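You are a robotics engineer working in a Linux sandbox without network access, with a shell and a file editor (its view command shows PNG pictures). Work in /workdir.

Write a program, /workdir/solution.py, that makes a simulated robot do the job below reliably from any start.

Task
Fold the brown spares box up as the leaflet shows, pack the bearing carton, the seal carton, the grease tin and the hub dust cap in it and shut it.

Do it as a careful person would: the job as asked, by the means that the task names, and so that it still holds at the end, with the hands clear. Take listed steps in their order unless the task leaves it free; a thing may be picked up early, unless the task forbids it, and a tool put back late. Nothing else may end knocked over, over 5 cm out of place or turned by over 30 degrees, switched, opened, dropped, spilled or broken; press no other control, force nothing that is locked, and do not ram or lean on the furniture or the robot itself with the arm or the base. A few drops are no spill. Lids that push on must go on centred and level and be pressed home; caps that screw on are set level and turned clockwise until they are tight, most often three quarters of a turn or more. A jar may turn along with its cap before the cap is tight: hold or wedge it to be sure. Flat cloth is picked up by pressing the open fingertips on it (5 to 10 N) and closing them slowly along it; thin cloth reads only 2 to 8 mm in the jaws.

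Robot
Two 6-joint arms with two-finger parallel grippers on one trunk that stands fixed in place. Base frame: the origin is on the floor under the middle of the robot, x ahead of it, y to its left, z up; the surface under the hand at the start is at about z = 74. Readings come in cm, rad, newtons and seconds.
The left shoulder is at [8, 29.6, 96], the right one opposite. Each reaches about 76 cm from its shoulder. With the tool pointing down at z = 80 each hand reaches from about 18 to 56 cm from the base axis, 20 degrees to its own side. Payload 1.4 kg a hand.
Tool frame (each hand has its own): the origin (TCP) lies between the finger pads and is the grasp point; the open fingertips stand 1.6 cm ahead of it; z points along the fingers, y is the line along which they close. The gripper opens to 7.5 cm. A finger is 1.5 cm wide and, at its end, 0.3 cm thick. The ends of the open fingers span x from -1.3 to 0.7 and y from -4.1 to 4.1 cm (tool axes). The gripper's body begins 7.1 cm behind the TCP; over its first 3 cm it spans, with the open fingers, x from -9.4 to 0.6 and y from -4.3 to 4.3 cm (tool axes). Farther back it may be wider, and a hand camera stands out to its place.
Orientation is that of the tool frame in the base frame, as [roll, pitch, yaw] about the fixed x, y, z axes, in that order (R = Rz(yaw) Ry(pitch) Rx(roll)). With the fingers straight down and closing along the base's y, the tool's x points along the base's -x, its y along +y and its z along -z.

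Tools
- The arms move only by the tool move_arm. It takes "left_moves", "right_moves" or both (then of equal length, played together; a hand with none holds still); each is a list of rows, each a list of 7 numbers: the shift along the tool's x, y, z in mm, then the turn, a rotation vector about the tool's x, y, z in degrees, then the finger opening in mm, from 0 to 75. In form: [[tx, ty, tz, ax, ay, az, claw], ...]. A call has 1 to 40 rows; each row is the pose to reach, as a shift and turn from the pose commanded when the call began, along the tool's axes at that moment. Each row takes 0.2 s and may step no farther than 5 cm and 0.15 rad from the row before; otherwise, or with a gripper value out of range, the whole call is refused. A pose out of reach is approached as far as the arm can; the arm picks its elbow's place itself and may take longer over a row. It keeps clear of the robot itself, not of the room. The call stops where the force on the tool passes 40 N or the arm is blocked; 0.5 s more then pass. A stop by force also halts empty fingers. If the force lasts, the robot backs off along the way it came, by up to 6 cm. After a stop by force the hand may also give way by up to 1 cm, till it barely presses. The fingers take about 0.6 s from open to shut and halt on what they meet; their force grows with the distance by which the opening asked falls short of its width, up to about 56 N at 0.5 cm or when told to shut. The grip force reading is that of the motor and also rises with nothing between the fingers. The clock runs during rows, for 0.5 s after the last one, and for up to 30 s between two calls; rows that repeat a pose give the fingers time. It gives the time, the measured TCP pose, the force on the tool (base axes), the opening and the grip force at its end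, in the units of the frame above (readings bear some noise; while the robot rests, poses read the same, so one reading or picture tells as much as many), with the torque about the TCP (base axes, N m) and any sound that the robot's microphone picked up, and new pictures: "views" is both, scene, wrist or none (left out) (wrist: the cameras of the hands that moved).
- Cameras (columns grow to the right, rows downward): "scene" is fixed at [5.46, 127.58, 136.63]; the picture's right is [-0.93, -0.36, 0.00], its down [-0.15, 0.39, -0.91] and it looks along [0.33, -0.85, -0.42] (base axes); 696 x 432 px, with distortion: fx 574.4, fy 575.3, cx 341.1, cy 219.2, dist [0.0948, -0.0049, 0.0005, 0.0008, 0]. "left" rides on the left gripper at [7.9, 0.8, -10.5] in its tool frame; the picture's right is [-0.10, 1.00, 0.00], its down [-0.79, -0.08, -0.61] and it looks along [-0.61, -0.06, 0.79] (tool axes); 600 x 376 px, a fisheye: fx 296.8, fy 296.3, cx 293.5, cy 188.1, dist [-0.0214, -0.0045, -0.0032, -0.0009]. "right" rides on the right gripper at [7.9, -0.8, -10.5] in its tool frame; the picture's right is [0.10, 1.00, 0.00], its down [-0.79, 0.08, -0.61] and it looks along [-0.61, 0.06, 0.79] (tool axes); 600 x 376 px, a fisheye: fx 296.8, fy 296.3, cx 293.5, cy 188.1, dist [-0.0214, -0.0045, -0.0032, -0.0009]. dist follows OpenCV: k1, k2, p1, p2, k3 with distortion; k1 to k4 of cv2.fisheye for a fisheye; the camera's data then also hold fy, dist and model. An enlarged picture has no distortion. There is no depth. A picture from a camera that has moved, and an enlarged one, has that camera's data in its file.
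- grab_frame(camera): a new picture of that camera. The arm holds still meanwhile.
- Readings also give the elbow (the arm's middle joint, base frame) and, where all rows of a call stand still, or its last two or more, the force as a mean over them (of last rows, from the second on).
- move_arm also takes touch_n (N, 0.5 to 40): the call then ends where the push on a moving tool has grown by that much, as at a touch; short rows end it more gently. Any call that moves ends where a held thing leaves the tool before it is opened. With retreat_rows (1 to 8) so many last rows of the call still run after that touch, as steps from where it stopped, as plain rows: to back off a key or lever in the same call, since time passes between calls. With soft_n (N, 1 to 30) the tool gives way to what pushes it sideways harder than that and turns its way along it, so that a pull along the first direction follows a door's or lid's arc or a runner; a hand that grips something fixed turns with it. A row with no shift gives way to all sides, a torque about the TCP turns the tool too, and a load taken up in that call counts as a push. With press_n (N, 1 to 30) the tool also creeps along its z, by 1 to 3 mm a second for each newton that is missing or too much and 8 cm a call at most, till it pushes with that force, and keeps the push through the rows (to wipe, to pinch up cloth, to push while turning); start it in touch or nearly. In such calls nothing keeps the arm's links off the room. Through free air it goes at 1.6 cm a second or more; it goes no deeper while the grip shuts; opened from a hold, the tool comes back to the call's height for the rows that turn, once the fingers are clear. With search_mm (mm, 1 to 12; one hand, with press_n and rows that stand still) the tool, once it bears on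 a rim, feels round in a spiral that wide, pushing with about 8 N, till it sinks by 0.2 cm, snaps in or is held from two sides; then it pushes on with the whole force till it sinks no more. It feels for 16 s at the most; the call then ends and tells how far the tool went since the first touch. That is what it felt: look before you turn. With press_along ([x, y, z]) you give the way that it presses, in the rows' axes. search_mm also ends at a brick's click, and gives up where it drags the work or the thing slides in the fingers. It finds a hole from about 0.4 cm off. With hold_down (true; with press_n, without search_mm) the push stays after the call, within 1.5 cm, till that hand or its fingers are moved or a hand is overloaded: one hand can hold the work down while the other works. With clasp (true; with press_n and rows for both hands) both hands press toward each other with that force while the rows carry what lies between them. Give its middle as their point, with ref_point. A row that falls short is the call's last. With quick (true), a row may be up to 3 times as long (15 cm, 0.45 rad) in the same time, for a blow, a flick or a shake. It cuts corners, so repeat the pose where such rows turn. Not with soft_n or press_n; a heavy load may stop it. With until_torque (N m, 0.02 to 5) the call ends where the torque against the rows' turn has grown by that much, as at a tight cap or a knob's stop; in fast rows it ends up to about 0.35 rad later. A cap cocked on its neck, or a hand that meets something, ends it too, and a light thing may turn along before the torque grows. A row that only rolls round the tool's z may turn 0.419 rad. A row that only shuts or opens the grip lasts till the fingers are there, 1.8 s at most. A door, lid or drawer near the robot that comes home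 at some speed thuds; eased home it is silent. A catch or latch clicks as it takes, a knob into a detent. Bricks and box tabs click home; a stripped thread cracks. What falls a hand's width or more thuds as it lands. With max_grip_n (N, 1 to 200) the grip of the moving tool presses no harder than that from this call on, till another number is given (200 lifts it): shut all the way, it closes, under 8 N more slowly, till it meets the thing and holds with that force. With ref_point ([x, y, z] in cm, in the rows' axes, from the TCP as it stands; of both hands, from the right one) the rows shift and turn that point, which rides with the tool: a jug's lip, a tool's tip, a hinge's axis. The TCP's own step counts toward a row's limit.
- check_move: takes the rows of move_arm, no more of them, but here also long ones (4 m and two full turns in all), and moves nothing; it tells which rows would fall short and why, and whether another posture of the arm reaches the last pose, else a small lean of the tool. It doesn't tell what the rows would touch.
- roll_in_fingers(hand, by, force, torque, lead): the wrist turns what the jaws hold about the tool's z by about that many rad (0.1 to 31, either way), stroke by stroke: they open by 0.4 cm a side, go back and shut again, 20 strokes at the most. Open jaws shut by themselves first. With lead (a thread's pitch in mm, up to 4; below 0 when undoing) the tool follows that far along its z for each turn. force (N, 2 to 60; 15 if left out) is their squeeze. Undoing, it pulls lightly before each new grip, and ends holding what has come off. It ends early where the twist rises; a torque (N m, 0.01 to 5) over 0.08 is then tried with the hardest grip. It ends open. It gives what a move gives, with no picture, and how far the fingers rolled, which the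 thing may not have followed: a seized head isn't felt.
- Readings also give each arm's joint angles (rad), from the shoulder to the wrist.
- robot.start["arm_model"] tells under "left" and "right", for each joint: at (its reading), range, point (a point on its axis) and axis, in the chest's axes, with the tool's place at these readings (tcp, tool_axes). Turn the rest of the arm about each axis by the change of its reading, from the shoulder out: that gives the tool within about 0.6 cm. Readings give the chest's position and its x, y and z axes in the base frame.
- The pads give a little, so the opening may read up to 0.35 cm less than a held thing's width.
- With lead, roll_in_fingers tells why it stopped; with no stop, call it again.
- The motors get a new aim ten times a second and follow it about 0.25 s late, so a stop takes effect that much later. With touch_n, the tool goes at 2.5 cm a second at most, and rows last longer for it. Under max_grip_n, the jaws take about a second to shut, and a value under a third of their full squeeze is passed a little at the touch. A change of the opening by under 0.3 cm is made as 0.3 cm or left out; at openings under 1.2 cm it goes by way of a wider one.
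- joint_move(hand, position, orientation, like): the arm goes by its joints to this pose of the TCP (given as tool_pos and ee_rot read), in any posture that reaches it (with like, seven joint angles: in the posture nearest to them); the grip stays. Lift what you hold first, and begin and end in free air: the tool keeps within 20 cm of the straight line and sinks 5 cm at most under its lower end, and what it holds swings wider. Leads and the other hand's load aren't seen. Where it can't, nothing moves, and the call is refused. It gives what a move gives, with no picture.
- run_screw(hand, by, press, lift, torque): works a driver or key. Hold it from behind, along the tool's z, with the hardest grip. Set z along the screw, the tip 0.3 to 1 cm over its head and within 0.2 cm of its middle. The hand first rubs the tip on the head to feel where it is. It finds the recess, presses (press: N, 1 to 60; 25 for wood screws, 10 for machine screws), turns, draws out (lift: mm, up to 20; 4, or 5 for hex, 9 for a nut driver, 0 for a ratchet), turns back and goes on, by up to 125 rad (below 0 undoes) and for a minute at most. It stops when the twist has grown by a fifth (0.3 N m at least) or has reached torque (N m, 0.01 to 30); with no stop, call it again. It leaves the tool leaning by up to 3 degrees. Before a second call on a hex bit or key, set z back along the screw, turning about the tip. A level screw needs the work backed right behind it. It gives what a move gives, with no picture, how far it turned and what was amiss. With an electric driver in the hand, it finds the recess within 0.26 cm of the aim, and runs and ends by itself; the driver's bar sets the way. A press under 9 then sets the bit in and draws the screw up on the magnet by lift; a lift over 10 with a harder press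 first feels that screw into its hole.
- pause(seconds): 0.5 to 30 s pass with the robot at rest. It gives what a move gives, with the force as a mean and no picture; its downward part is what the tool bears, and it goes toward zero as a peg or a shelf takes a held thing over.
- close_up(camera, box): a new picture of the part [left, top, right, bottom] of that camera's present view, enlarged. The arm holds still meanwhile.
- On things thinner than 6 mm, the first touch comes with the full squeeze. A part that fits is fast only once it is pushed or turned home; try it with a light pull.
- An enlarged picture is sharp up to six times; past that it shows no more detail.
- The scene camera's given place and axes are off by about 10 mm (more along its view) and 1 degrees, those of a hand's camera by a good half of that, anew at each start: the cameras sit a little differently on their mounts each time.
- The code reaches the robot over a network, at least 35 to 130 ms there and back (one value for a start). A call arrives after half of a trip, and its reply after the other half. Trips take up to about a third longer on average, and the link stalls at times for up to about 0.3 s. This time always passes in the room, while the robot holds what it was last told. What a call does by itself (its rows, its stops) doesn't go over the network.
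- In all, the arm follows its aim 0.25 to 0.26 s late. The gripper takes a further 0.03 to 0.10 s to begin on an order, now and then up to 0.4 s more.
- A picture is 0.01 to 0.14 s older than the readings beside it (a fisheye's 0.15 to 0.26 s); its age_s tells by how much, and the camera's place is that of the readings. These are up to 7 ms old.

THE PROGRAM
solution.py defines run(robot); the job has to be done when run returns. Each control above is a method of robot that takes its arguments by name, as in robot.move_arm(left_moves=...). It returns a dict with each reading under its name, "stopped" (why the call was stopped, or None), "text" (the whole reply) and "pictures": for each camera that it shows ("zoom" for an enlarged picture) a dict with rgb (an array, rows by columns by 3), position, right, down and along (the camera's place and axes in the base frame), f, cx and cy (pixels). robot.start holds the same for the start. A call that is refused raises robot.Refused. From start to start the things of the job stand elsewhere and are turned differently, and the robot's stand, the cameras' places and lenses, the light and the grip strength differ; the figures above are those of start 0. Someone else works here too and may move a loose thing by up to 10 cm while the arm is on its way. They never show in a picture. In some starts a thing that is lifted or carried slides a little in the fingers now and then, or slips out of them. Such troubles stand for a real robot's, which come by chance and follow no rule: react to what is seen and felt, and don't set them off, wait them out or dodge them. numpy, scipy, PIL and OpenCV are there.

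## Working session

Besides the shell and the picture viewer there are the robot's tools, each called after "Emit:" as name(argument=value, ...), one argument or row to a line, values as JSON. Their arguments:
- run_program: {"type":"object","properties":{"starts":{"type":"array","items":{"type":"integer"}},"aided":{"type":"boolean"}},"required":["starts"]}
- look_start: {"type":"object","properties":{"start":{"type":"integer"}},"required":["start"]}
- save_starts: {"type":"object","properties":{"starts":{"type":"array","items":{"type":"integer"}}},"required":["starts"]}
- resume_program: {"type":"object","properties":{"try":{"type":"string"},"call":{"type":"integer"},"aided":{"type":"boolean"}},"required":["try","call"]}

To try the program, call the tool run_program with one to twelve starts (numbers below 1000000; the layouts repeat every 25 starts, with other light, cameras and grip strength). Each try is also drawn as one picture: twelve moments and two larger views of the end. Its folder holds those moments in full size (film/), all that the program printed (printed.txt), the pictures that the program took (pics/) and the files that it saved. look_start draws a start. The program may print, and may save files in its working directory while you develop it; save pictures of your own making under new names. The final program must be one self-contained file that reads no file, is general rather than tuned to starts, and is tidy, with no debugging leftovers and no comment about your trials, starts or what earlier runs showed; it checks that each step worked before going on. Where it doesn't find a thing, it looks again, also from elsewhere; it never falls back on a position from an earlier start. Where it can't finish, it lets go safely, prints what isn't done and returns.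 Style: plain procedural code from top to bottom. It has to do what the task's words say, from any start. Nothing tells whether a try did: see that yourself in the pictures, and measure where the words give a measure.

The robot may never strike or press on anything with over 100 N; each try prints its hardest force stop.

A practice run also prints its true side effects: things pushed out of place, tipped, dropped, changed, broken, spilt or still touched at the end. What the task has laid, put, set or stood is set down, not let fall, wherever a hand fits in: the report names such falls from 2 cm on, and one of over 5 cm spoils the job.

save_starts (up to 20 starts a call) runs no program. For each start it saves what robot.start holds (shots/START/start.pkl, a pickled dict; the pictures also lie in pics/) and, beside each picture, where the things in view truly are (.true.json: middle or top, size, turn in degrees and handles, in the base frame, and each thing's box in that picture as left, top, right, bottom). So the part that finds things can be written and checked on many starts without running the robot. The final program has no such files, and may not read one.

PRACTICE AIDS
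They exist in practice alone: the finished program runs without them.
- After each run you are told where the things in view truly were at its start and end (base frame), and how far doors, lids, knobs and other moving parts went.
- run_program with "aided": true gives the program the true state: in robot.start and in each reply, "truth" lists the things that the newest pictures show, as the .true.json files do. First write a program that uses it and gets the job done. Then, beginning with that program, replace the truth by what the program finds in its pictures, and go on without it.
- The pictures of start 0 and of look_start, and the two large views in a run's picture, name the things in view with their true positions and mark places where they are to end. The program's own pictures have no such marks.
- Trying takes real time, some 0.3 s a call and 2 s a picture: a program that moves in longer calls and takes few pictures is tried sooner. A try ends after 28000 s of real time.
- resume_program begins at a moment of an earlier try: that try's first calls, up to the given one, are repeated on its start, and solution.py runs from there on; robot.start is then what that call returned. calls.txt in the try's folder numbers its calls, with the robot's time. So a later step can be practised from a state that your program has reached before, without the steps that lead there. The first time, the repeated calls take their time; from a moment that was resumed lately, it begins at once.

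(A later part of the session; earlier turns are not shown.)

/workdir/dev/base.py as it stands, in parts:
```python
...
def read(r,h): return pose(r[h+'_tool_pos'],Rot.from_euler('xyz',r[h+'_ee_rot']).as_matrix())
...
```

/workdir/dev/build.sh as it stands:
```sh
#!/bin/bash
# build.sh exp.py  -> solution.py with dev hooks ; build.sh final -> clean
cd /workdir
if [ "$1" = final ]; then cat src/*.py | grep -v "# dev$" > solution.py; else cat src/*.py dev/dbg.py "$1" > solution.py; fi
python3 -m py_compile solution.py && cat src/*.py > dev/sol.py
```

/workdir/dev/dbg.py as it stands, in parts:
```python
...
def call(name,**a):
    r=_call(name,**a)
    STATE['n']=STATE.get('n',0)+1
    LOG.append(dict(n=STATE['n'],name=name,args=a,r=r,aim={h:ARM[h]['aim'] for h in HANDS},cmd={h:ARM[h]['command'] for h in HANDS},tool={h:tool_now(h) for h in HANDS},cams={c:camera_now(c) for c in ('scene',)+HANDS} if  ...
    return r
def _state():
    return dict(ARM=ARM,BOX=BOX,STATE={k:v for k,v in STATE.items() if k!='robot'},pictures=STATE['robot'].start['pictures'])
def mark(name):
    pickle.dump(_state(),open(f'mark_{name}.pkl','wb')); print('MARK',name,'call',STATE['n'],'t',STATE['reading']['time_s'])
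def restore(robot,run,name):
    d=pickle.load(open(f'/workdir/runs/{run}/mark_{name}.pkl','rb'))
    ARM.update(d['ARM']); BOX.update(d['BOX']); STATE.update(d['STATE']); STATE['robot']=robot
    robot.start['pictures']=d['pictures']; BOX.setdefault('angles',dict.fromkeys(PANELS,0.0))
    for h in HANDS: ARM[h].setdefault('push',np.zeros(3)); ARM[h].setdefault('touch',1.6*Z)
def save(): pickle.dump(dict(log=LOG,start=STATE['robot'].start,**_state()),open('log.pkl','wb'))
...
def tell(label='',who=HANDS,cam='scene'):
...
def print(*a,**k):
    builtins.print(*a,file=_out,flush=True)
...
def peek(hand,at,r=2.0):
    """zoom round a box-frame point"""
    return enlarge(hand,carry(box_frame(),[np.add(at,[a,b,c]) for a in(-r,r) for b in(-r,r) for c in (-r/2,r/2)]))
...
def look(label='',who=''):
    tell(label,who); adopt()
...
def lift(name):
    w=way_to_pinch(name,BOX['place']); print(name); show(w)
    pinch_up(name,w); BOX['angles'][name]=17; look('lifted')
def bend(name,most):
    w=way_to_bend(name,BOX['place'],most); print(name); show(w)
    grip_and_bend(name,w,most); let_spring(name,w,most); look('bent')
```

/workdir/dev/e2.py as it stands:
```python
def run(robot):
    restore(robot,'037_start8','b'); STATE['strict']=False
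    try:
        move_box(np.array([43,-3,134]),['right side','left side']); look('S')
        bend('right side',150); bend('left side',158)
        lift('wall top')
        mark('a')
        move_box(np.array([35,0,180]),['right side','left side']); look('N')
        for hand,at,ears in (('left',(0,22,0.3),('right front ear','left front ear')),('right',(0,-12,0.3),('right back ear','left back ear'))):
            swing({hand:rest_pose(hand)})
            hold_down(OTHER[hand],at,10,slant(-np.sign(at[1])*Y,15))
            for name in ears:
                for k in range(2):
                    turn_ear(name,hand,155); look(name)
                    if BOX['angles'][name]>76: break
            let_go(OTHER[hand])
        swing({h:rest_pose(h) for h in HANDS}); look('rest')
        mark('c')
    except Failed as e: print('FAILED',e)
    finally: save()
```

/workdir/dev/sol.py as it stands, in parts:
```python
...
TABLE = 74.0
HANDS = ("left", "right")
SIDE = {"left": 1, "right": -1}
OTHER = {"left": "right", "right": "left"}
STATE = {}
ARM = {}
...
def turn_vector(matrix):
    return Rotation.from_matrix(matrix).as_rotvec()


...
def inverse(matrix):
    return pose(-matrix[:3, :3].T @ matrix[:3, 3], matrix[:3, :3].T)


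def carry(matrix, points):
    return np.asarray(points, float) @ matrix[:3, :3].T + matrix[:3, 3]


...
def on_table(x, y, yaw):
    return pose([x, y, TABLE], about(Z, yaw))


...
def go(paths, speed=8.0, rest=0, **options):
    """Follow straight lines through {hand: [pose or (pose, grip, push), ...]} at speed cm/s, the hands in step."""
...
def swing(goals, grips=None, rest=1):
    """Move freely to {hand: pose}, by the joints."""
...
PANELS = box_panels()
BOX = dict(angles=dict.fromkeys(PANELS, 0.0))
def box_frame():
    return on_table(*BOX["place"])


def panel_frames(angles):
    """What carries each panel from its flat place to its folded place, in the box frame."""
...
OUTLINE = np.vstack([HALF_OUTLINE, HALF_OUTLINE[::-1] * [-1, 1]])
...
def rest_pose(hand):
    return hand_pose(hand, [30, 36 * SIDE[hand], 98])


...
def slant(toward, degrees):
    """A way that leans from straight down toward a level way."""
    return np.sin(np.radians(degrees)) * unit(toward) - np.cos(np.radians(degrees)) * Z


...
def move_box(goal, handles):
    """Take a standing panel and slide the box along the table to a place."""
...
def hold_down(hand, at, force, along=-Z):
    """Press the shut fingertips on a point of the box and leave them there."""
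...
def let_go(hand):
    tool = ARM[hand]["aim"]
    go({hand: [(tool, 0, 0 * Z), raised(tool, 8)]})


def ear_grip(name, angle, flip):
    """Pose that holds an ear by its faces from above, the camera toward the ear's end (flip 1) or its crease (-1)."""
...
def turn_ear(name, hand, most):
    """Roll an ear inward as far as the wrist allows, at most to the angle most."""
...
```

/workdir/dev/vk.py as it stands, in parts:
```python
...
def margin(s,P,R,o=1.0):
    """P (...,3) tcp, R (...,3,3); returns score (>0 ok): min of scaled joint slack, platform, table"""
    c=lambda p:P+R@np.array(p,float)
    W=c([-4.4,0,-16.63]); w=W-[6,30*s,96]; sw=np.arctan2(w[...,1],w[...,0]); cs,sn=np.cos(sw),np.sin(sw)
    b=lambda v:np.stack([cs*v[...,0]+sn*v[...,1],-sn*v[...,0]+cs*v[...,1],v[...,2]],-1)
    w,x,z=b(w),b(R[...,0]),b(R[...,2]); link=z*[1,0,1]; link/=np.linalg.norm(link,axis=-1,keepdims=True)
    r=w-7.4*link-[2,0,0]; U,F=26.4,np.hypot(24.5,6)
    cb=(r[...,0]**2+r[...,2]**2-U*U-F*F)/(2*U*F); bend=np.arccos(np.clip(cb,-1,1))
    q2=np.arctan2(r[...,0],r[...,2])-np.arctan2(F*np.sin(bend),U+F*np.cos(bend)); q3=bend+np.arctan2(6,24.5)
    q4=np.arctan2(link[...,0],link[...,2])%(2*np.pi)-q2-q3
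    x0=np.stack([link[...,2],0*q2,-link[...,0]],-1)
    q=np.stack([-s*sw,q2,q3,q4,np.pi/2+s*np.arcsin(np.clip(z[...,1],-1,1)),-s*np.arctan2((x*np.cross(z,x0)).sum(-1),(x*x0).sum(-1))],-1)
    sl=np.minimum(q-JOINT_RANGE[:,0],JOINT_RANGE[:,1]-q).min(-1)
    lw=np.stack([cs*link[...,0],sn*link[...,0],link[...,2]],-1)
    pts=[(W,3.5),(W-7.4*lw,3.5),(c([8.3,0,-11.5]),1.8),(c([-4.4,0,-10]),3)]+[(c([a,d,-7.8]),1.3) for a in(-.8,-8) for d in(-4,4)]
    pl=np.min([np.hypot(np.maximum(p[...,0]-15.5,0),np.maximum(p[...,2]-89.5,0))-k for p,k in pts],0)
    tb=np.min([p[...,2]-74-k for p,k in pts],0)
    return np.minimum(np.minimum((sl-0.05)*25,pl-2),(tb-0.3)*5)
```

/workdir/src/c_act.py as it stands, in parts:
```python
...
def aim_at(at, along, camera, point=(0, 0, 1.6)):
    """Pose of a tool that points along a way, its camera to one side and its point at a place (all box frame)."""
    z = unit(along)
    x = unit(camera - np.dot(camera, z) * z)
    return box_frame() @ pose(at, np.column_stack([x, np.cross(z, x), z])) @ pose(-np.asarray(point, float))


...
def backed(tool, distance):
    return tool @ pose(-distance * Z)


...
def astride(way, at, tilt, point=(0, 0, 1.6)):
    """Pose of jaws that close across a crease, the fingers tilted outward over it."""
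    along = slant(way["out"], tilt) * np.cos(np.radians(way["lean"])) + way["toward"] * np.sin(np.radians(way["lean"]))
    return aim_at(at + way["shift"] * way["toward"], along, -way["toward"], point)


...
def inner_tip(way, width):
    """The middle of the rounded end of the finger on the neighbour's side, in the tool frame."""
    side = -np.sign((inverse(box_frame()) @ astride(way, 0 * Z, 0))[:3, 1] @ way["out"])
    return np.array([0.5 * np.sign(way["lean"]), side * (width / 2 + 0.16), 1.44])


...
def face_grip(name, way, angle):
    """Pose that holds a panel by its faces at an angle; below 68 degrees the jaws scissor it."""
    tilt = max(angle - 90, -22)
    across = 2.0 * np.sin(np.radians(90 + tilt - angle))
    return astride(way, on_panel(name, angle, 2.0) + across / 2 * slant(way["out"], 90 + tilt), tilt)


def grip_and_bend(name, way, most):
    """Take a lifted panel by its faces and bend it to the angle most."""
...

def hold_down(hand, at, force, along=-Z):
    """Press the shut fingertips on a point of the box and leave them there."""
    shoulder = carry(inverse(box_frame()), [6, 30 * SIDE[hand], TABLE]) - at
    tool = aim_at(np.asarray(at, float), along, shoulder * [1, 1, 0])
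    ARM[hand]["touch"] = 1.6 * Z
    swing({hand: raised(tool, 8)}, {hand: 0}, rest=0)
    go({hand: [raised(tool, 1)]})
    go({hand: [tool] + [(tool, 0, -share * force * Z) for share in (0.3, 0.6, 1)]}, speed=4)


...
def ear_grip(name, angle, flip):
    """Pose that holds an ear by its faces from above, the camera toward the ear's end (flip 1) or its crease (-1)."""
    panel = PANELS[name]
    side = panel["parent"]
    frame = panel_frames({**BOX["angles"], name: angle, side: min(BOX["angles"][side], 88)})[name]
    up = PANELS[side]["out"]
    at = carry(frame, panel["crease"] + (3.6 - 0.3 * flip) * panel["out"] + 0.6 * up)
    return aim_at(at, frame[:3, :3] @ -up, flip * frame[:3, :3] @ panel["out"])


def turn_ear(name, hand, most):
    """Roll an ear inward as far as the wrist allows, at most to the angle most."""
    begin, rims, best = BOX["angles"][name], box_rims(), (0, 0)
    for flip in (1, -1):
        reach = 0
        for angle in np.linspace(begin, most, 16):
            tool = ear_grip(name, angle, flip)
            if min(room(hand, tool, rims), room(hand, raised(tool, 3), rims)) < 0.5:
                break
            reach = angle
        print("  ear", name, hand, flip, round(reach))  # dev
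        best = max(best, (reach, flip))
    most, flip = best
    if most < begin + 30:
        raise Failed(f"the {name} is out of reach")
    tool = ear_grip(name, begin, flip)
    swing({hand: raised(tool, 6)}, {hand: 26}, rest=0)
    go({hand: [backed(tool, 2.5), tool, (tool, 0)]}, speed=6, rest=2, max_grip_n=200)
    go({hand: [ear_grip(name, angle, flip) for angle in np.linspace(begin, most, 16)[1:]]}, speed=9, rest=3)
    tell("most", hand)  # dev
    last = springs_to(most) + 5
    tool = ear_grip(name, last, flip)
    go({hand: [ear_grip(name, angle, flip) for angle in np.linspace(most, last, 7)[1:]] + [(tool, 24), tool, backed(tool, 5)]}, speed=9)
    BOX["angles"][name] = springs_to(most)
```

```bash
cd /workdir; dev/build.sh dev/e2.py; cd dev; cat > t8.py <<'EOF'
from sol import *
from vk import margin
import itertools,pickle
xs,ys,yaws=np.arange(28,50,1.),np.arange(-16,18,2.),np.arange(125,236,5.)
G=np.array(list(itertools.product(xs,ys,yaws)))
F=np.array([on_table(*g) for g in G])
P=np.einsum('gij,nj->gni',F[:,:2,:2],np.vstack([OUTLINE[OUTLINE[:,1]>15],[[9,-15],[-9,-15],[8,-20.5],[-8,-20.5]]]))+F[:,None,:2,3]
ok=(P[...,0].min(1)>11)&(P[...,0].max(1)<64)&(abs(P[...,1]).max(1)<48); G,F=G[ok],F[ok]
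BOX['place']=[0,0,0]; BOX['angles'].update({'right side':85,'left side':85})
A=[0,20,40,60,80,100,110,120,135,152]
one={};two={}
for name in [n for n in PANELS if n.endswith('ear')]:
    M={}
    for s in(1,-1):
        for f in(1,-1):
            T=np.array([inverse(box_frame())@ear_grip(name,a,f) for a in A]); W=F[:,None]@T[None]
            M[s,f]=margin(s,W[...,:3,3],W[...,:3,:3])
    keys=list(M)
    o=np.array([M[k].min(1) for k in keys]); one[name]=(o.max(0),[keys[i] for i in o.argmax(0)])
    t=np.maximum(np.minimum(np.max([M[k][:,:6].min(1) for k in keys],0),np.max([M[k][:,2:].min(1) for k in keys],0)),
                 np.minimum(np.max([M[k][:,:8].min(1) for k in keys],0),np.max([M[k][:,3:].min(1) for k in keys],0)))
    two[name]=t
N=list(one)
for combo in (N,[n for n in N if 'front' in n],[n for n in N if 'back' in n],[n for n in N if 'right' in n],[n for n in N if 'left' in n]):
    m=np.min([one[n][0] for n in combo],0); print(combo,[(G[i].astype(int).tolist(),round(float(m[i]),1)) for i in np.argsort(-m)[:4]],[one[n][1][m.argmax()] for n in combo])
m=np.min([two[n] for n in N],0)
for yaw in yaws[::2]:
    k=np.nonzero(G[:,2]==yaw)[0]
    if len(k): i=k[m[k].argmax()]; print(G[i],round(m[i],1),(m[k]>2).sum(),[(round(float(one[n][0][i]),1),one[n][1][i]) for n in N])
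EOF
python3 t8.py
```

```text
['right front ear', 'right back ear', 'left front ear', 'left back ear'] [([40, 4, 175], 4.7), ([40, -4, 185], 4.7), ([39, -4, 185], 4.5), ([39, 4, 175], 4.5)] [(1, -1), (1, -1), (1, 1), (-1, 1)]
['right front ear', 'left front ear'] [([43, 16, 185], 8.5), ([43, 14, 185], 8.5), ([40, 16, 165], 8.4), ([42, 16, 180], 8.3)] [(1, -1), (1, 1)]
['right back ear', 'left back ear'] [([38, -12, 205], 8.0), ([36, -10, 210], 8.0), ([38, -10, 200], 7.9), ([37, -12, 205], 7.9)] [(-1, -1), (-1, 1)]
['right front ear', 'right back ear'] [([49, 16, 175], 14.5), ([49, 14, 175], 13.5), ([48, 16, 175], 13.5), ([48, 14, 175], 13.5)] [(1, -1), (1, -1)]
['left front ear', 'left back ear'] [([34, 0, 180], 11.3), ([35, 0, 180], 11.1), ([33, 0, 180], 11.0), ([32, 0, 180], 10.7)] [(1, 1), (-1, 1)]
[ 42. -16. 135.] -6.5 0 [(-6.5, (1, -1)), (-6.5, (1, -1)), (-6.5, (1, 1)), (4.1, (-1, 1))]
[ 41.  16. 145.] 1.8 0 [(13.8, (1, -1)), (-0.9, (1, -1)), (2.7, (1, 1)), (8.4, (1, 1))]
[ 41.  14. 155.] 3.5 6 [(11.9, (1, -1)), (1.0, (1, -1)), (4.5, (1, 1)), (4.7, (1, 1))]
[ 41.  16. 165.] 3.6 9 [(9.9, (1, -1)), (3.6, (1, -1)), (7.2, (1, 1)), (4.8, (1, 1))]
[ 40.   4. 175.] 4.7 15 [(5.4, (1, -1)), (5.5, (1, -1)), (6.5, (1, 1)), (4.7, (-1, 1))]
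[ 40.  -4. 185.] 4.7 15 [(5.5, (-1, -1)), (5.4, (-1, -1)), (4.7, (1, 1)), (6.5, (-1, 1))]
[ 41.  -8. 195.] 3.2 5 [(3.6, (-1, -1)), (9.9, (-1, -1)), (3.2, (1, 1)), (3.9, (-1, 1))]
[ 40. -12. 205.] 2.5 1 [(-0.0, (-1, -1)), (10.9, (-1, -1)), (4.0, (-1, 1)), (5.3, (-1, 1))]
[ 36. -14. 215.] -2.6 0 [(-3.3, (-1, -1)), (8.8, (-1, -1)), (8.5, (-1, 1)), (4.5, (-1, 1))]
[ 32. -16. 225.] -3.3 0 [(-3.3, (1, 1)), (5.2, (-1, -1)), (2.3, (-1, 1)), (1.1, (-1, 1))]
```

```bash
cd /workdir; cat > dev/e2.py <<'EOF'
def run(robot):
    restore(robot,'037_start8','b'); STATE['strict']=False
    try:
        move_box(np.array([43,-3,134]),['right side','left side']); look('S')
        bend('right side',146); bend('left side',152)
        lift('wall top')
        mark('a')
        move_box(np.array([40,4,175]),['right side','left side']); look('E')
        for hand,at,ears in (('left',(0,29,0.3),('right back ear','right front ear','left front ear')),('right',(0,-11,0.3),('left back ear',))):
            swing({hand:rest_pose(hand)})
            hold_down(OTHER[hand],at,10,slant(-np.sign(at[1])*Y,20))
            for name in ears:
                turn_ear(name,hand,152); look(name)
            let_go(OTHER[hand])
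        swing({h:rest_pose(h) for h in HANDS}); look('rest')
        mark('c')
    except Failed as e: print('FAILED',e)
    finally: save()
EOF
dev/dry dev/e2.py 40
```

```text
move {'hand': 'right', 'out': array([-1.,  0.,  0.]), 'toward': array([ 0., -1.,  0.]), 'lean': 15, 'shift': 0, 'margin': 5.4} (array([-9.79488765,  0.        ,  3.24503348]), -20.299999999999997)
right side
  way right [0, -1, 0] 15 4 5.0
left side
  way right [0, -1, 0] 15 0 3.5
wall top
  way left [-1, 0, 0] 20 0 4.0
move {'hand': 'right', 'out': array([1., 0., 0.]), 'toward': array([ 0., -1.,  0.]), 'lean': 0, 'shift': -4, 'margin': np.float64(5.295433433821493)} (array([9.35862658, 0.        , 3.37301852]), -12.400000000000006)
  ear right back ear left 1 0
  ear right back ear left -1 152
  ear right front ear left 1 51
  ear right front ear left -1 152
  ear left front ear left 1 0
  ear left front ear left -1 10
FAILED the left front ear is out of reach
dry end t 348
```

```bash
cd /workdir/dev; python3 - <<'EOF'
s=open('vk.py').read()
s=s.replace("    return np.minimum(np.minimum((sl-0.05)*25,pl-2),(tb-0.3)*5)","    return np.minimum(np.minimum(np.minimum((sl-0.05)*25,pl-1),(tb-0.3)*5),1.5*(51.2-np.hypot(r[...,0],r[...,2])))")
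open('vk.py','w').write(s)
EOF
python3 t8.py | head -5;  python3 t6.py | cut -c1-250; python3 -c "
import pickle,numpy as np,glob
from sol import *
d=pickle.load(open('../runs/037_start8/mark_b.pkl','rb'))
for h in HANDS: w=d['ARM'][h]['warp']; print(h,np.round(w[:3,3],1),np.round(np.degrees(turn_vector(w[:3,:3])),1),np.round(carry(w,[-4.4,0,-24])-[-4.4,0,-24],1))"
```

```text
['right front ear', 'right back ear', 'left front ear', 'left back ear'] [([38, 4, 175], 4.2), ([38, -4, 185], 4.2), ([37, -6, 185], 3.6), ([37, -4, 185], 3.6)] [(1, -1), (1, -1), (1, 1), (-1, 1)]
['right front ear', 'left front ear'] [([37, 16, 160], 7.9), ([37, 14, 160], 7.9), ([36, 12, 155], 7.9), ([39, 16, 170], 7.9)] [(1, -1), (1, 1)]
['right back ear', 'left back ear'] [([36, -12, 205], 7.9), ([35, -10, 210], 7.4), ([40, -10, 180], 7.3), ([35, -12, 210], 7.3)] [(-1, -1), (-1, 1)]
['right front ear', 'right back ear'] [([49, 16, 165], 12.6), ([46, 16, 175], 12.5), ([48, 16, 170], 12.3), ([47, 16, 170], 12.1)] [(1, -1), (1, -1)]
['left front ear', 'left back ear'] [([33, 0, 180], 11.0), ([32, 0, 180], 10.7), ([34, 0, 180], 10.5), ([31, 0, 180], 10.4)] [(1, 1), (-1, 1)]
R 481 [ 44. -16. 130.] 5.4 ((-1, 1, 0, -4), (-1, 1, 15, 0))
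L 1338 [ 32.   6. 230.] 6.0 ((1, 1, 0, 0), (1, 1, 0, 4))
top 4392 [ 30.   0. 170.] 6.0 ((1, 1, 0, 2), (1, 1, 0, 2))
Rw 859 [ 24.  16. 235.] 4.3 ((1, -1, 10, -2), (1, -1, 15, -2))
Lw 2131 [ 46.   2. 145.] 5.2 ((-1, -1, 0, -2), (-1, -1, 0, 2))
flap 4711 [ 24. -12. 205.] 5.2 ((-1, -1, 0, -2), (-1, -1, 0, 0))
('R', 'L') [([44, -6, 130], 5.4), ([44, -12, 130], 5.4), ([44, -10, 130], 5.4)] [((-1, 1, 0, -4), (-1, 1, 15, 0)), ((-1, -1, 0, -4), (-1, -1, 15, -4))]
('Rw', 'Lw') [([27, 20, 240], 4.3), ([27, 22, 240], 4.3), ([25, 16, 235], 4.3)] [((1, -1, 10, -2), (1, -1, 15, -2)), ((1, 1, 10, -2), (1, 1, 15, -2))]
('Rw', 'Lw', 'flap') [([25, 24, 220], 4.1), ([25, 18, 225], 3.8), ([25, 20, 225], 3.6)] [((1, -1, 0, -2), (1, -1, 15, 2)), ((1, 1, 10, -2), (1, 1, 15, -2)), ((-1, -1, 10, -2), (-1, -1, 15, -2))]
('top', 'flap') [([31, 2, 180], 5.2), ([37, 6, 190], 5.2), ([37, 6, 195], 5.2)] [((1, 1, 0, 2), (1, 1, 0, 2)), ((-1, -1, 0, 2), (-1, -1, 0, 2))]
('top', 'flap', 'Lw') [([46, 24, 155], 2.1), ([43, -4, 155], 1.9), ([47, -2, 155], 1.8)] [((1, 1, 10, -2), (1, 1, 30, -2)), ((1, -1, 0, 0), (1, -1, 15, 2)), ((-1, -1, 10, -2), (-1, -1, 15, -2))]
('top', 'flap', 'Rw') [([34, 20, 205], 1.8), ([34, 20, 200], 1.8), ([34, 18, 205], 1.8)] [((1, 1, -10, 2), (1, 1, -15, 2)), ((-1, -1, 20, -2), (-1, -1, 30, -2)), ((1, -1, 10, -2), (1, -1, 30, 2))]
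('R', 'L', 'Lw') [([45, -4, 145], 3.8), ([45, -2, 145], 3.8), ([46, -4, 140], 3.6)] [((-1, 1, 10, -4), (-1, 1, 30, 0)), ((-1, -1, 20, -4), (-1, -1, 30, -4)), ((-1, -1, 0, -2), (-1, -1, 0, 2))]
('R', 'L', 'Rw') [([35, 16, 225], 0.7), ([37, 22, 220], 0.6), ([37, 24, 220], 0.6)] [((1, -1, 0, 4), (1, -1, 0, 4)), ((1, 1, 0, -4), (1, 1, 15, 4)), ((1, -1, 20, -2), (1, -1, 30, -2))]
('R', 'L', 'top') [([43, 0, 135], 4.0), ([43, -2, 135], 4.0), ([43, -4, 135], 4.0)] [((-1, 1, 0, -4), (-1, 1, 15, 0)), ((-1, -1, 10, -4), (-1, -1, 15, -4)), ((1, 1, 20, -2), (1, 1, 30, -2))]
('R', 'L', 'Lw', 'Rw') [([33, 28, 230], 0.1), ([33, 24, 230], 0.1), ([33, 22, 230], 0.1)] [((1, -1, -10, 4), (1, -1, 0, 4)), ((1, 1, 0, -4), (1, 1, 15, 4)), ((1, 1, 20, -2), (1, 1, 30, -2)), ((1, -1, 20, -2), (1, -1, 30, -2))]
left [0.7 0.2 0.1] [-0.3  2.3  2.7] [-0.3 -0.1  0.3]
right [0.7 0.4 0.2] [-2.4  1.3  1.1] [ 0.2 -0.6  0.3]
```

```bash
cd /workdir; sed -i 's/side: min(BOX\["angles"\]\[side\], 88)})/side: 87})/; s/swing({hand: raised(tool, 6)}, {hand: 26}, rest=0)/swing({hand: raised(tool, 6)}, {hand: 32}, rest=0)/' src/c_act.py; sed -i 's/\[40,4,175\]/[38,4,175]/' dev/e2.py; dev/dry dev/e2.py 40 | tail -12
```

```text
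wall top
  way left [-1, 0, 0] 20 0 4.0
move {'hand': 'right', 'out': array([-1.,  0.,  0.]), 'toward': array([ 0., -1.,  0.]), 'lean': 30, 'shift': 0, 'margin': 4.8} (array([-9.15485326,  0.        ,  3.41115366]), -8.799999999999997)
  ear right back ear left 1 0
  ear right back ear left -1 152
  ear right front ear left 1 51
  ear right front ear left -1 152
  ear left front ear left 1 152
  ear left front ear left -1 10
  ear left back ear right 1 152
  ear left back ear right -1 0
dry end t 401
```

Emit:
resume_program(
  try="037_start8",
  call=116,
  aided=true,
)

```text
start 8: the program ran to its end; ended at 421 s after 82 calls; force stops 0; side effects: none; picture: runs/038_start8/film.png
truly, at the start (base frame, cm): brown spares box middle [44.7, 5.0, 74.1], turned 176.0 degrees; bearing carton middle [57.9, 33.8, 75.0], turned -130.0 degrees; brown spares box inside top [44.7, 4.8, 74.3], turned 176.0 degrees; seal carton middle [35.3, 32.0, 74.9], turned -110.0 degrees; grease tin middle [41.4, -41.4, 75.1], turned 3.0 degrees; hub dust cap middle [50.4, -45.9, 75.1], turned -155.0 degrees; brown spares box right back ear middle [32.5, -5.9, 74.1], turned to 0.0 degrees (shut 90.0, open 0.0); brown spares box right lid wing middle [32.7, -17.7, 74.1], turned to 0.0 degrees (shut 90.0, open 0.0); brown spares box back wall middle [43.8, -6.8, 74.1], turned to -0.0 degrees (shut 90.0, open 0.0); brown spares box lid middle [43.0, -18.1, 74.1], turned to 0.0 degrees (shut 90.0, open 0.0); brown spares box right side middle [33.4, 5.8, 74.1], turned to 0.0 degrees (shut 90.0, open 0.0); brown spares box lid flap middle [42.2, -28.9, 74.1], turned to 0.0 degrees (shut 90.0, open 0.0); brown spares box left lid wing middle [53.2, -19.2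, 74.1], turned to 0.0 degrees (shut 90.0, open 0.0); brown spares box left back ear middle [55.1, -7.6, 74.1], turned to 0.0 degrees (shut 90.0, open 0.0); brown spares box right front ear middle [34.3, 17.5, 74.1], turned to -0.0 degrees (shut 90.0, open 0.0); brown spares box left side middle [56.0, 4.1, 74.1], turned to 0.0 degrees (shut 90.0, open 0.0)
truly, at the end (base frame, cm): brown spares box middle [36.3, 5.1, 74.2], turned 172.0 degrees; bearing carton middle [57.9, 33.8, 75.0], turned -130.0 degrees; brown spares box inside top [36.2, 4.9, 74.3], turned 172.0 degrees; seal carton middle [35.3, 32.0, 74.9], turned -110.0 degrees; grease tin middle [41.4, -41.4, 75.1], turned 3.0 degrees; hub dust cap middle [50.4, -45.9, 75.1], turned -155.0 degrees; brown spares box lid flap middle [31.7, -28.5, 74.2], turned to 0.1 degrees (shut 90.0, open 0.0); brown spares box inner wall middle [38.6, 22.6, 74.8], turned to 14.2 degrees (shut 90.0, open 0.0); brown spares box right front ear middle [31.1, 15.2, 77.4], turned to 80.0 degrees (shut 90.0, open 0.0); brown spares box wall top middle [38.3, 19.8, 74.2], turned to 0.5 degrees (shut 90.0, open 0.0); brown spares box lid middle [33.2, -17.8, 74.1], turned to 0.1 degrees (shut 90.0, open 0.0); brown spares box right lid wing middle [22.9, -16.8, 74.2], turned to 0.1 degrees (shut 90.0, open 0.0); brown spares box front wall middle [37.9, 16.8, 74.1], turned to 0.0 degrees (shut 90.0, open 0.0); brown spares box left lid wing middle [43.3, -19.5, 74.2], turned to 0.1 degrees (shut 90.0, open 0.0); brown spares box left front ear middle [43.9, 13.8, 77.3], turned to 74.9 degrees (shut 90.0, open 0.0); brown spares box right side middle [27.1, 6.4, 76.8], turned to 76.9 degrees (shut 90.0, open 0.0)
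truly, parts that move: brown spares box right back ear turns from 90 (shut) to 0 (open) degrees: 0 at the start, -10.6 to 150.9 on the way, 79.7 at the end; brown spares box right lid wing turns from 90 (shut) to 0 (open) degrees: 0 at the start, 0 to 0.1 on the way, 0.1 at the end; brown spares box back wall turns from 90 (shut) to 0 (open) degrees: -0 at the start, -1.2 to 0.2 on the way, -0.1 at the end; brown spares box lid turns from 90 (shut) to 0 (open) degrees: 0 at the start, 0 to 0.9 on the way, 0.1 at the end; brown spares box right side turns from 90 (shut) to 0 (open) degrees: 0 at the start, 0 to 142.3 on the way, 76.9 at the end; brown spares box lid flap turns from 90 (shut) to 0 (open) degrees: 0 at the start, 0 to 0.1 on the way, 0.1 at the end; brown spares box left lid wing turns from 90 (shut) to 0 (open) degrees: 0 at the start, 0 to 0.1 on the way, 0.1 at the end; brown spares box left back ear turns from 90 (shut) to 0 (open) degrees: 0 at the start, -16.1 to 140.7 on the way, 75.6 at the end
```

```bash
cd /workdir; dev/o
```

```text
/workdir/runs/038_start8
move {'hand': 'right', 'out': array([-1.,  0.,  0.]), 'toward': array([ 0., -1.,  0.]), 'lean': 15, 'shift': 0, 'margin': 5.4} (array([-9.79488765,  0.        ,  3.24503348]), -20.299999999999997)
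[120] moved: box 41.9,-2.9,134 L=70 R=65 | r tip(-10.10 -3.69 3.26) rot(0 -0 0) F(0 -0 -2) o0.2 g50
[122] S: box 41.9,-2.9,134 L=70 R=65 |
right side
  way right [0, -1, 0] 15 4 5.0
[126] closed: box 41.9,-3.0,134 R=67 L=70 | r tip(10.03 -3.90 3.16) rot(0 0 0) F(-1 -1 -5) o0.26 g22
[129] most: box 42.1,-3.0,134 R=142 RFe=-11 L=69 RBe=-11 | r tip(5.67 -4.15 2.18) rot(-1 2 0) F(-1 1 -3) o0.24 g50
[131] bent: box 41.9,-2.8,134 R=77 L=69 |
left side
  way right [0, -1, 0] 15 0 3.5
[135] closed: box 41.8,-2.7,134 L=69 R=77 | r tip(-9.78 -0.01 3.35) rot(-0 0 -0) F(1 -1 -6) o0.26 g21
[138] most: box 41.7,-2.6,134 L=145 LBe=-16 LFe=-16 R=76 | r tip(-5.59 -0.08 1.79) rot(-1 -1 -0) F(1 -1 -3) o0.36 g50
[140] bent: box 42.2,-2.7,133 L=79 LBe=-6 LFe=-6 R=76 |
wall top
  way left [-1, 0, 0] 20 0 4.0
[147] t3: box 42.3,-2.6,133 inn=3 top=3 LFe=-6 L=79 R=76 | l tip(0.45 -13.62 0.07) rot(1 -0 0) F(0 7 -25) o5.92 g14
[149] t11: box 42.2,-2.6,133 inn=9 top=6 LFe=-6 L=79 R=76 | l tip(0.44 -13.95 -0.01) rot(1 -0 0) F(1 6 -23) o5.29 g9
[151] t20: box 42.2,-2.7,133 inn=14 top=9 LFe=-6 L=79 R=76 | l tip(0.44 -14.28 -0.01) rot(2 -0 0) F(1 5 -21) o5.29 g9
[153] t44: box 42.2,-2.7,133 inn=39 top=11 LFe=-6 L=79 R=76 LBe=-6 | l tip(0.23 -14.27 -0.06) rot(1 -0 -0) F(0 1 -17) o5.13 g2
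[155] lifted: box 42.2,-2.6,133 inn=14 LFe=-6 L=79 R=76 |
MARK a call 155 t 301.1
move {'hand': 'right', 'out': array([-1.,  0.,  0.]), 'toward': array([ 0., -1.,  0.]), 'lean': 30, 'shift': -4, 'margin': 4.4} (array([-9.25703946,  0.        ,  3.39368665]), -10.599999999999994)
[160] moved: box 37.1,5.0,174 L=80 LBe=-6 LFe=-6 R=76 | r tip(-0.91 -4.29 3.46) rot(-1 0 -0) F(1 -0 -0) o0.2 g50
[162] E: box 37.1,5.0,174 LBe=-6 L=79 LFe=-6 R=76 |
  ear right back ear left 1 0
  ear right back ear left -1 152
[170] most: box 37.0,5.0,175 RBe=151 R=87 L=79 LBe=-6 | l tip(7.03 5.62 3.62) rot(0 0 -0) F(-0 0 -1) o0.2 g50
[172] right back ear: box 37.0,5.0,175 RBe=80 R=77 LBe=-6 L=79 |
  ear right front ear left 1 50
  ear right front ear left -1 152
[176] most: box 36.9,5.0,175 RFe=152 R=87 inn=14 RBe=80 L=79 LFe=-6 | l tip(6.98 -5.46 3.59) rot(-0 0 0) F(-1 0 -0) o0.2 g50
[178] right front ear: box 36.9,5.0,175 RFe=80 R=77 inn=14 LFe=-6 |
  ear left front ear left 1 152
  ear left front ear left -1 15
[182] most: box 36.7,5.1,175 LFe=140 L=86 RFe=80 inn=14 | l tip(-6.70 -6.63 3.71) rot(-0 0 -8) F(-2 2 -1) o0.27 g50
[184] left front ear: box 36.6,5.1,175 LFe=75 L=80 inn=14 RFe=80 |
  ear left back ear right 1 152
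  ear left back ear right -1 -6
[193] most: box 36.3,5.1,172 LBe=141 inn=14 RFe=80 LFe=75 L=85 RBe=80 R=77 | r tip(-6.49 6.64 3.75) rot(-0 -1 6) F(-2 -2 -1) o0.26 g50
[195] left back ear: box 36.3,5.1,172 inn=14 LBe=76 RFe=80 LFe=75 L=79 R=77 RBe=80 |
[198] rest: box 36.3,5.1,172 inn=14 RFe=80 LFe=75 R=77 |
MARK c call 198 t 420.4
```

```bash
cd /workdir; python3 - <<'EOF'
import pickle
L=pickle.load(open('runs/038_start8/log.pkl','rb'))['log']
print([k for k in L[10]['r'].keys()])
ks=set()
for e in L:
    for k in e['r']:
        if 'sound' in k or 'heard' in k: ks.add((e['n'],k,str(e['r'][k])))
print(sorted(ks)[:10])
s=open('src/c_act.py').read()
s=s.replace('(3.6 - 0.3 * flip) * panel["out"] + 0.6 * up)','(3.8 + 0.5 * flip) * panel["out"] + 0.8 * up)')
s=s.replace('''def hold_down(hand, at, force, along=-Z):''','''def hold_down(hand, at, force, along, camera):''')
s=s.replace('''    shoulder = carry(inverse(box_frame()), [6, 30 * SIDE[hand], TABLE]) - at
    tool = aim_at(np.asarray(at, float), along, shoulder * [1, 1, 0])
''','''    tool = aim_at(np.asarray(at, float), along, camera)
''')
open('src/c_act.py','w').write(s)
s=open('dev/dbg.py').read()
s=s.replace("    STATE['n']=STATE.get('n',0)+1\n","    STATE['n']=STATE.get('n',0)+1\n    for l in r.get('text','').splitlines():\n        if any(k in l.lower() for k in ('sound','heard','click','thud')): print('  ~',STATE['n'],l[:120])\n")
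open('dev/dbg.py','w').write(s)
EOF
cat > dev/e5.py <<'EOF'
def front_grip(way,front,total,soft):
    frame=panel_frames({**BOX['angles'],'front wall':front,'wall top':0,'inner wall':0,soft:total-front})['inner wall']
    return astride(way,carry(frame,[0,-18.24,0.15]),total-90)
def raise_front(way,soft,begin,total=118,most=88):
    hand=way['hand']
    hold_down(OTHER[hand],(1.5,1.5,0.3),22,slant(-Y,28),X); tell('held',OTHER[hand])
    for a,b,push in ((0,30,4*Z),(30,most,0*Z)):
        go({hand:[(front_grip(way,f,begin+(total-begin)*f/most,soft),0,push) for f in np.linspace(a,b,7)[1:]]},speed=6,rest=1); tell(f'F{b}')
    tool=front_grip(way,55,112,soft)
    go({hand:[front_grip(way,f,112+(total-112)*(f-55)/(most-55),soft) for f in np.linspace(most,55,4)[1:]]+[(tool,45),tool,backed(tool,4.5)]}); look('let')
def roll_over(way):
    hand=way['hand']
    def at(u,z,tilt,width=None):
        width=min(7.5,(u+0.5)/np.cos(np.radians(tilt))-0.32) if width is None else width
        return astride(way,np.array([0,u-9.15,z]),tilt,inner_tip(way,width)),10*width
    ARM[hand]['touch']=inner_tip(way,4)
    go({hand:[at(-3,15,-5,4.5),at(-8,12,-20,4.5),at(-7.5,7,-20,4.5),at(-4,7,-20,4.5),at(-1.5,7.6,-20,4.5)]}); tell('p2',hand)
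    go({hand:[at(1.5,7.7,-20,4.5),at(3.2,7.0,-20,4.5),at(3.8,5.9,-20)]},speed=5); tell('p5',hand)
    go({hand:[at(3.8,4.4,-10),at(3.8,3.0,0)]},speed=4); tell('p6',hand)
    go({hand:[at(2.5,3.0,0),at(1.6,3.0,0)]},speed=3); tell('p7',hand)
    go({hand:[(at(0.97,3.0,0,0.96)[0],0)]},speed=3,rest=4,max_grip_n=25); tell('pinch25',hand); peek(OTHER[hand],(5,-8.5,1.5),3)
    go({hand:[(at(0.97,3.0,0,0.96)[0],0,-20*Z)]},speed=3,rest=3,max_grip_n=200); tell('pinch+down',hand); peek(OTHER[hand],(5,-8.5,1.5),3)
    go({hand:[(at(0.97,3.0,0,0.96)[0],0,0*Z),(at(0.97,3.0,0,0.96)[0],20)]},speed=3,rest=2); tell('open20',hand); peek(OTHER[hand],(5,-8.5,1.5),3)
def run(robot):
    restore(robot,'038_start8','c'); STATE['strict']=False
    try:
        name='inner wall'
        w=dict(hand='left',out=-Y,toward=-X,lean=0,shift=0)
        grip_and_bend(name,w,120)
        go({'left':[(face_grip(name,w,a),0,0*Z) for a in (110,100)]}); look('100')
        raise_front(w,name,100)
        mark('a')
        roll_over(w)
        mark('b')
    except Failed as e: print('FAILED',e)
    finally: save()
EOF
dev/dry dev/e5.py
```

```text
['stopped', 'text', 'time_s', 'left_tool_pos', 'left_ee_rot', 'left_wrist_force', 'left_torque', 'left_opening', 'left_finger_force', 'left_joint angles', 'left_elbow', 'right_tool_pos', 'right_ee_rot', 'right_wrist_force', 'right_torque', 'right_opening', 'right_finger_force', 'right_joint angles', 'right_elbow', "right joints allow a turn about the tool's z of", 'chest position', 'chest axes', 'truth', 'pictures']
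[]
  ! raise_front:982 run:1005 {'arms': (-1.64, 'housing-housing row5/7')}
  ! raise_front:984 run:1005 {'arms': (-0.26, 'housing-housing row0/9')}
dry end t 465
```

```bash
cd /workdir; ls; ls dev src
```

```text
__pycache__
dev
pics
runs
shots
solution.py
src
start0
dev:
__pycache__
base.py
build.sh
c_act_old.txt
calib0.py
calib1.py
cam.py
coll.py
dbg.py
dry
e1.py
e2.py
e3.py
e4.py
e5.py
kin.py
o
sol.py
t1.py
t2.py
t3.py
t4.py
t5.py
t6.py
t7.py
t8.py
vk.py
z
zc

src:
a_arm.py
b_see.py
c_act.py
```

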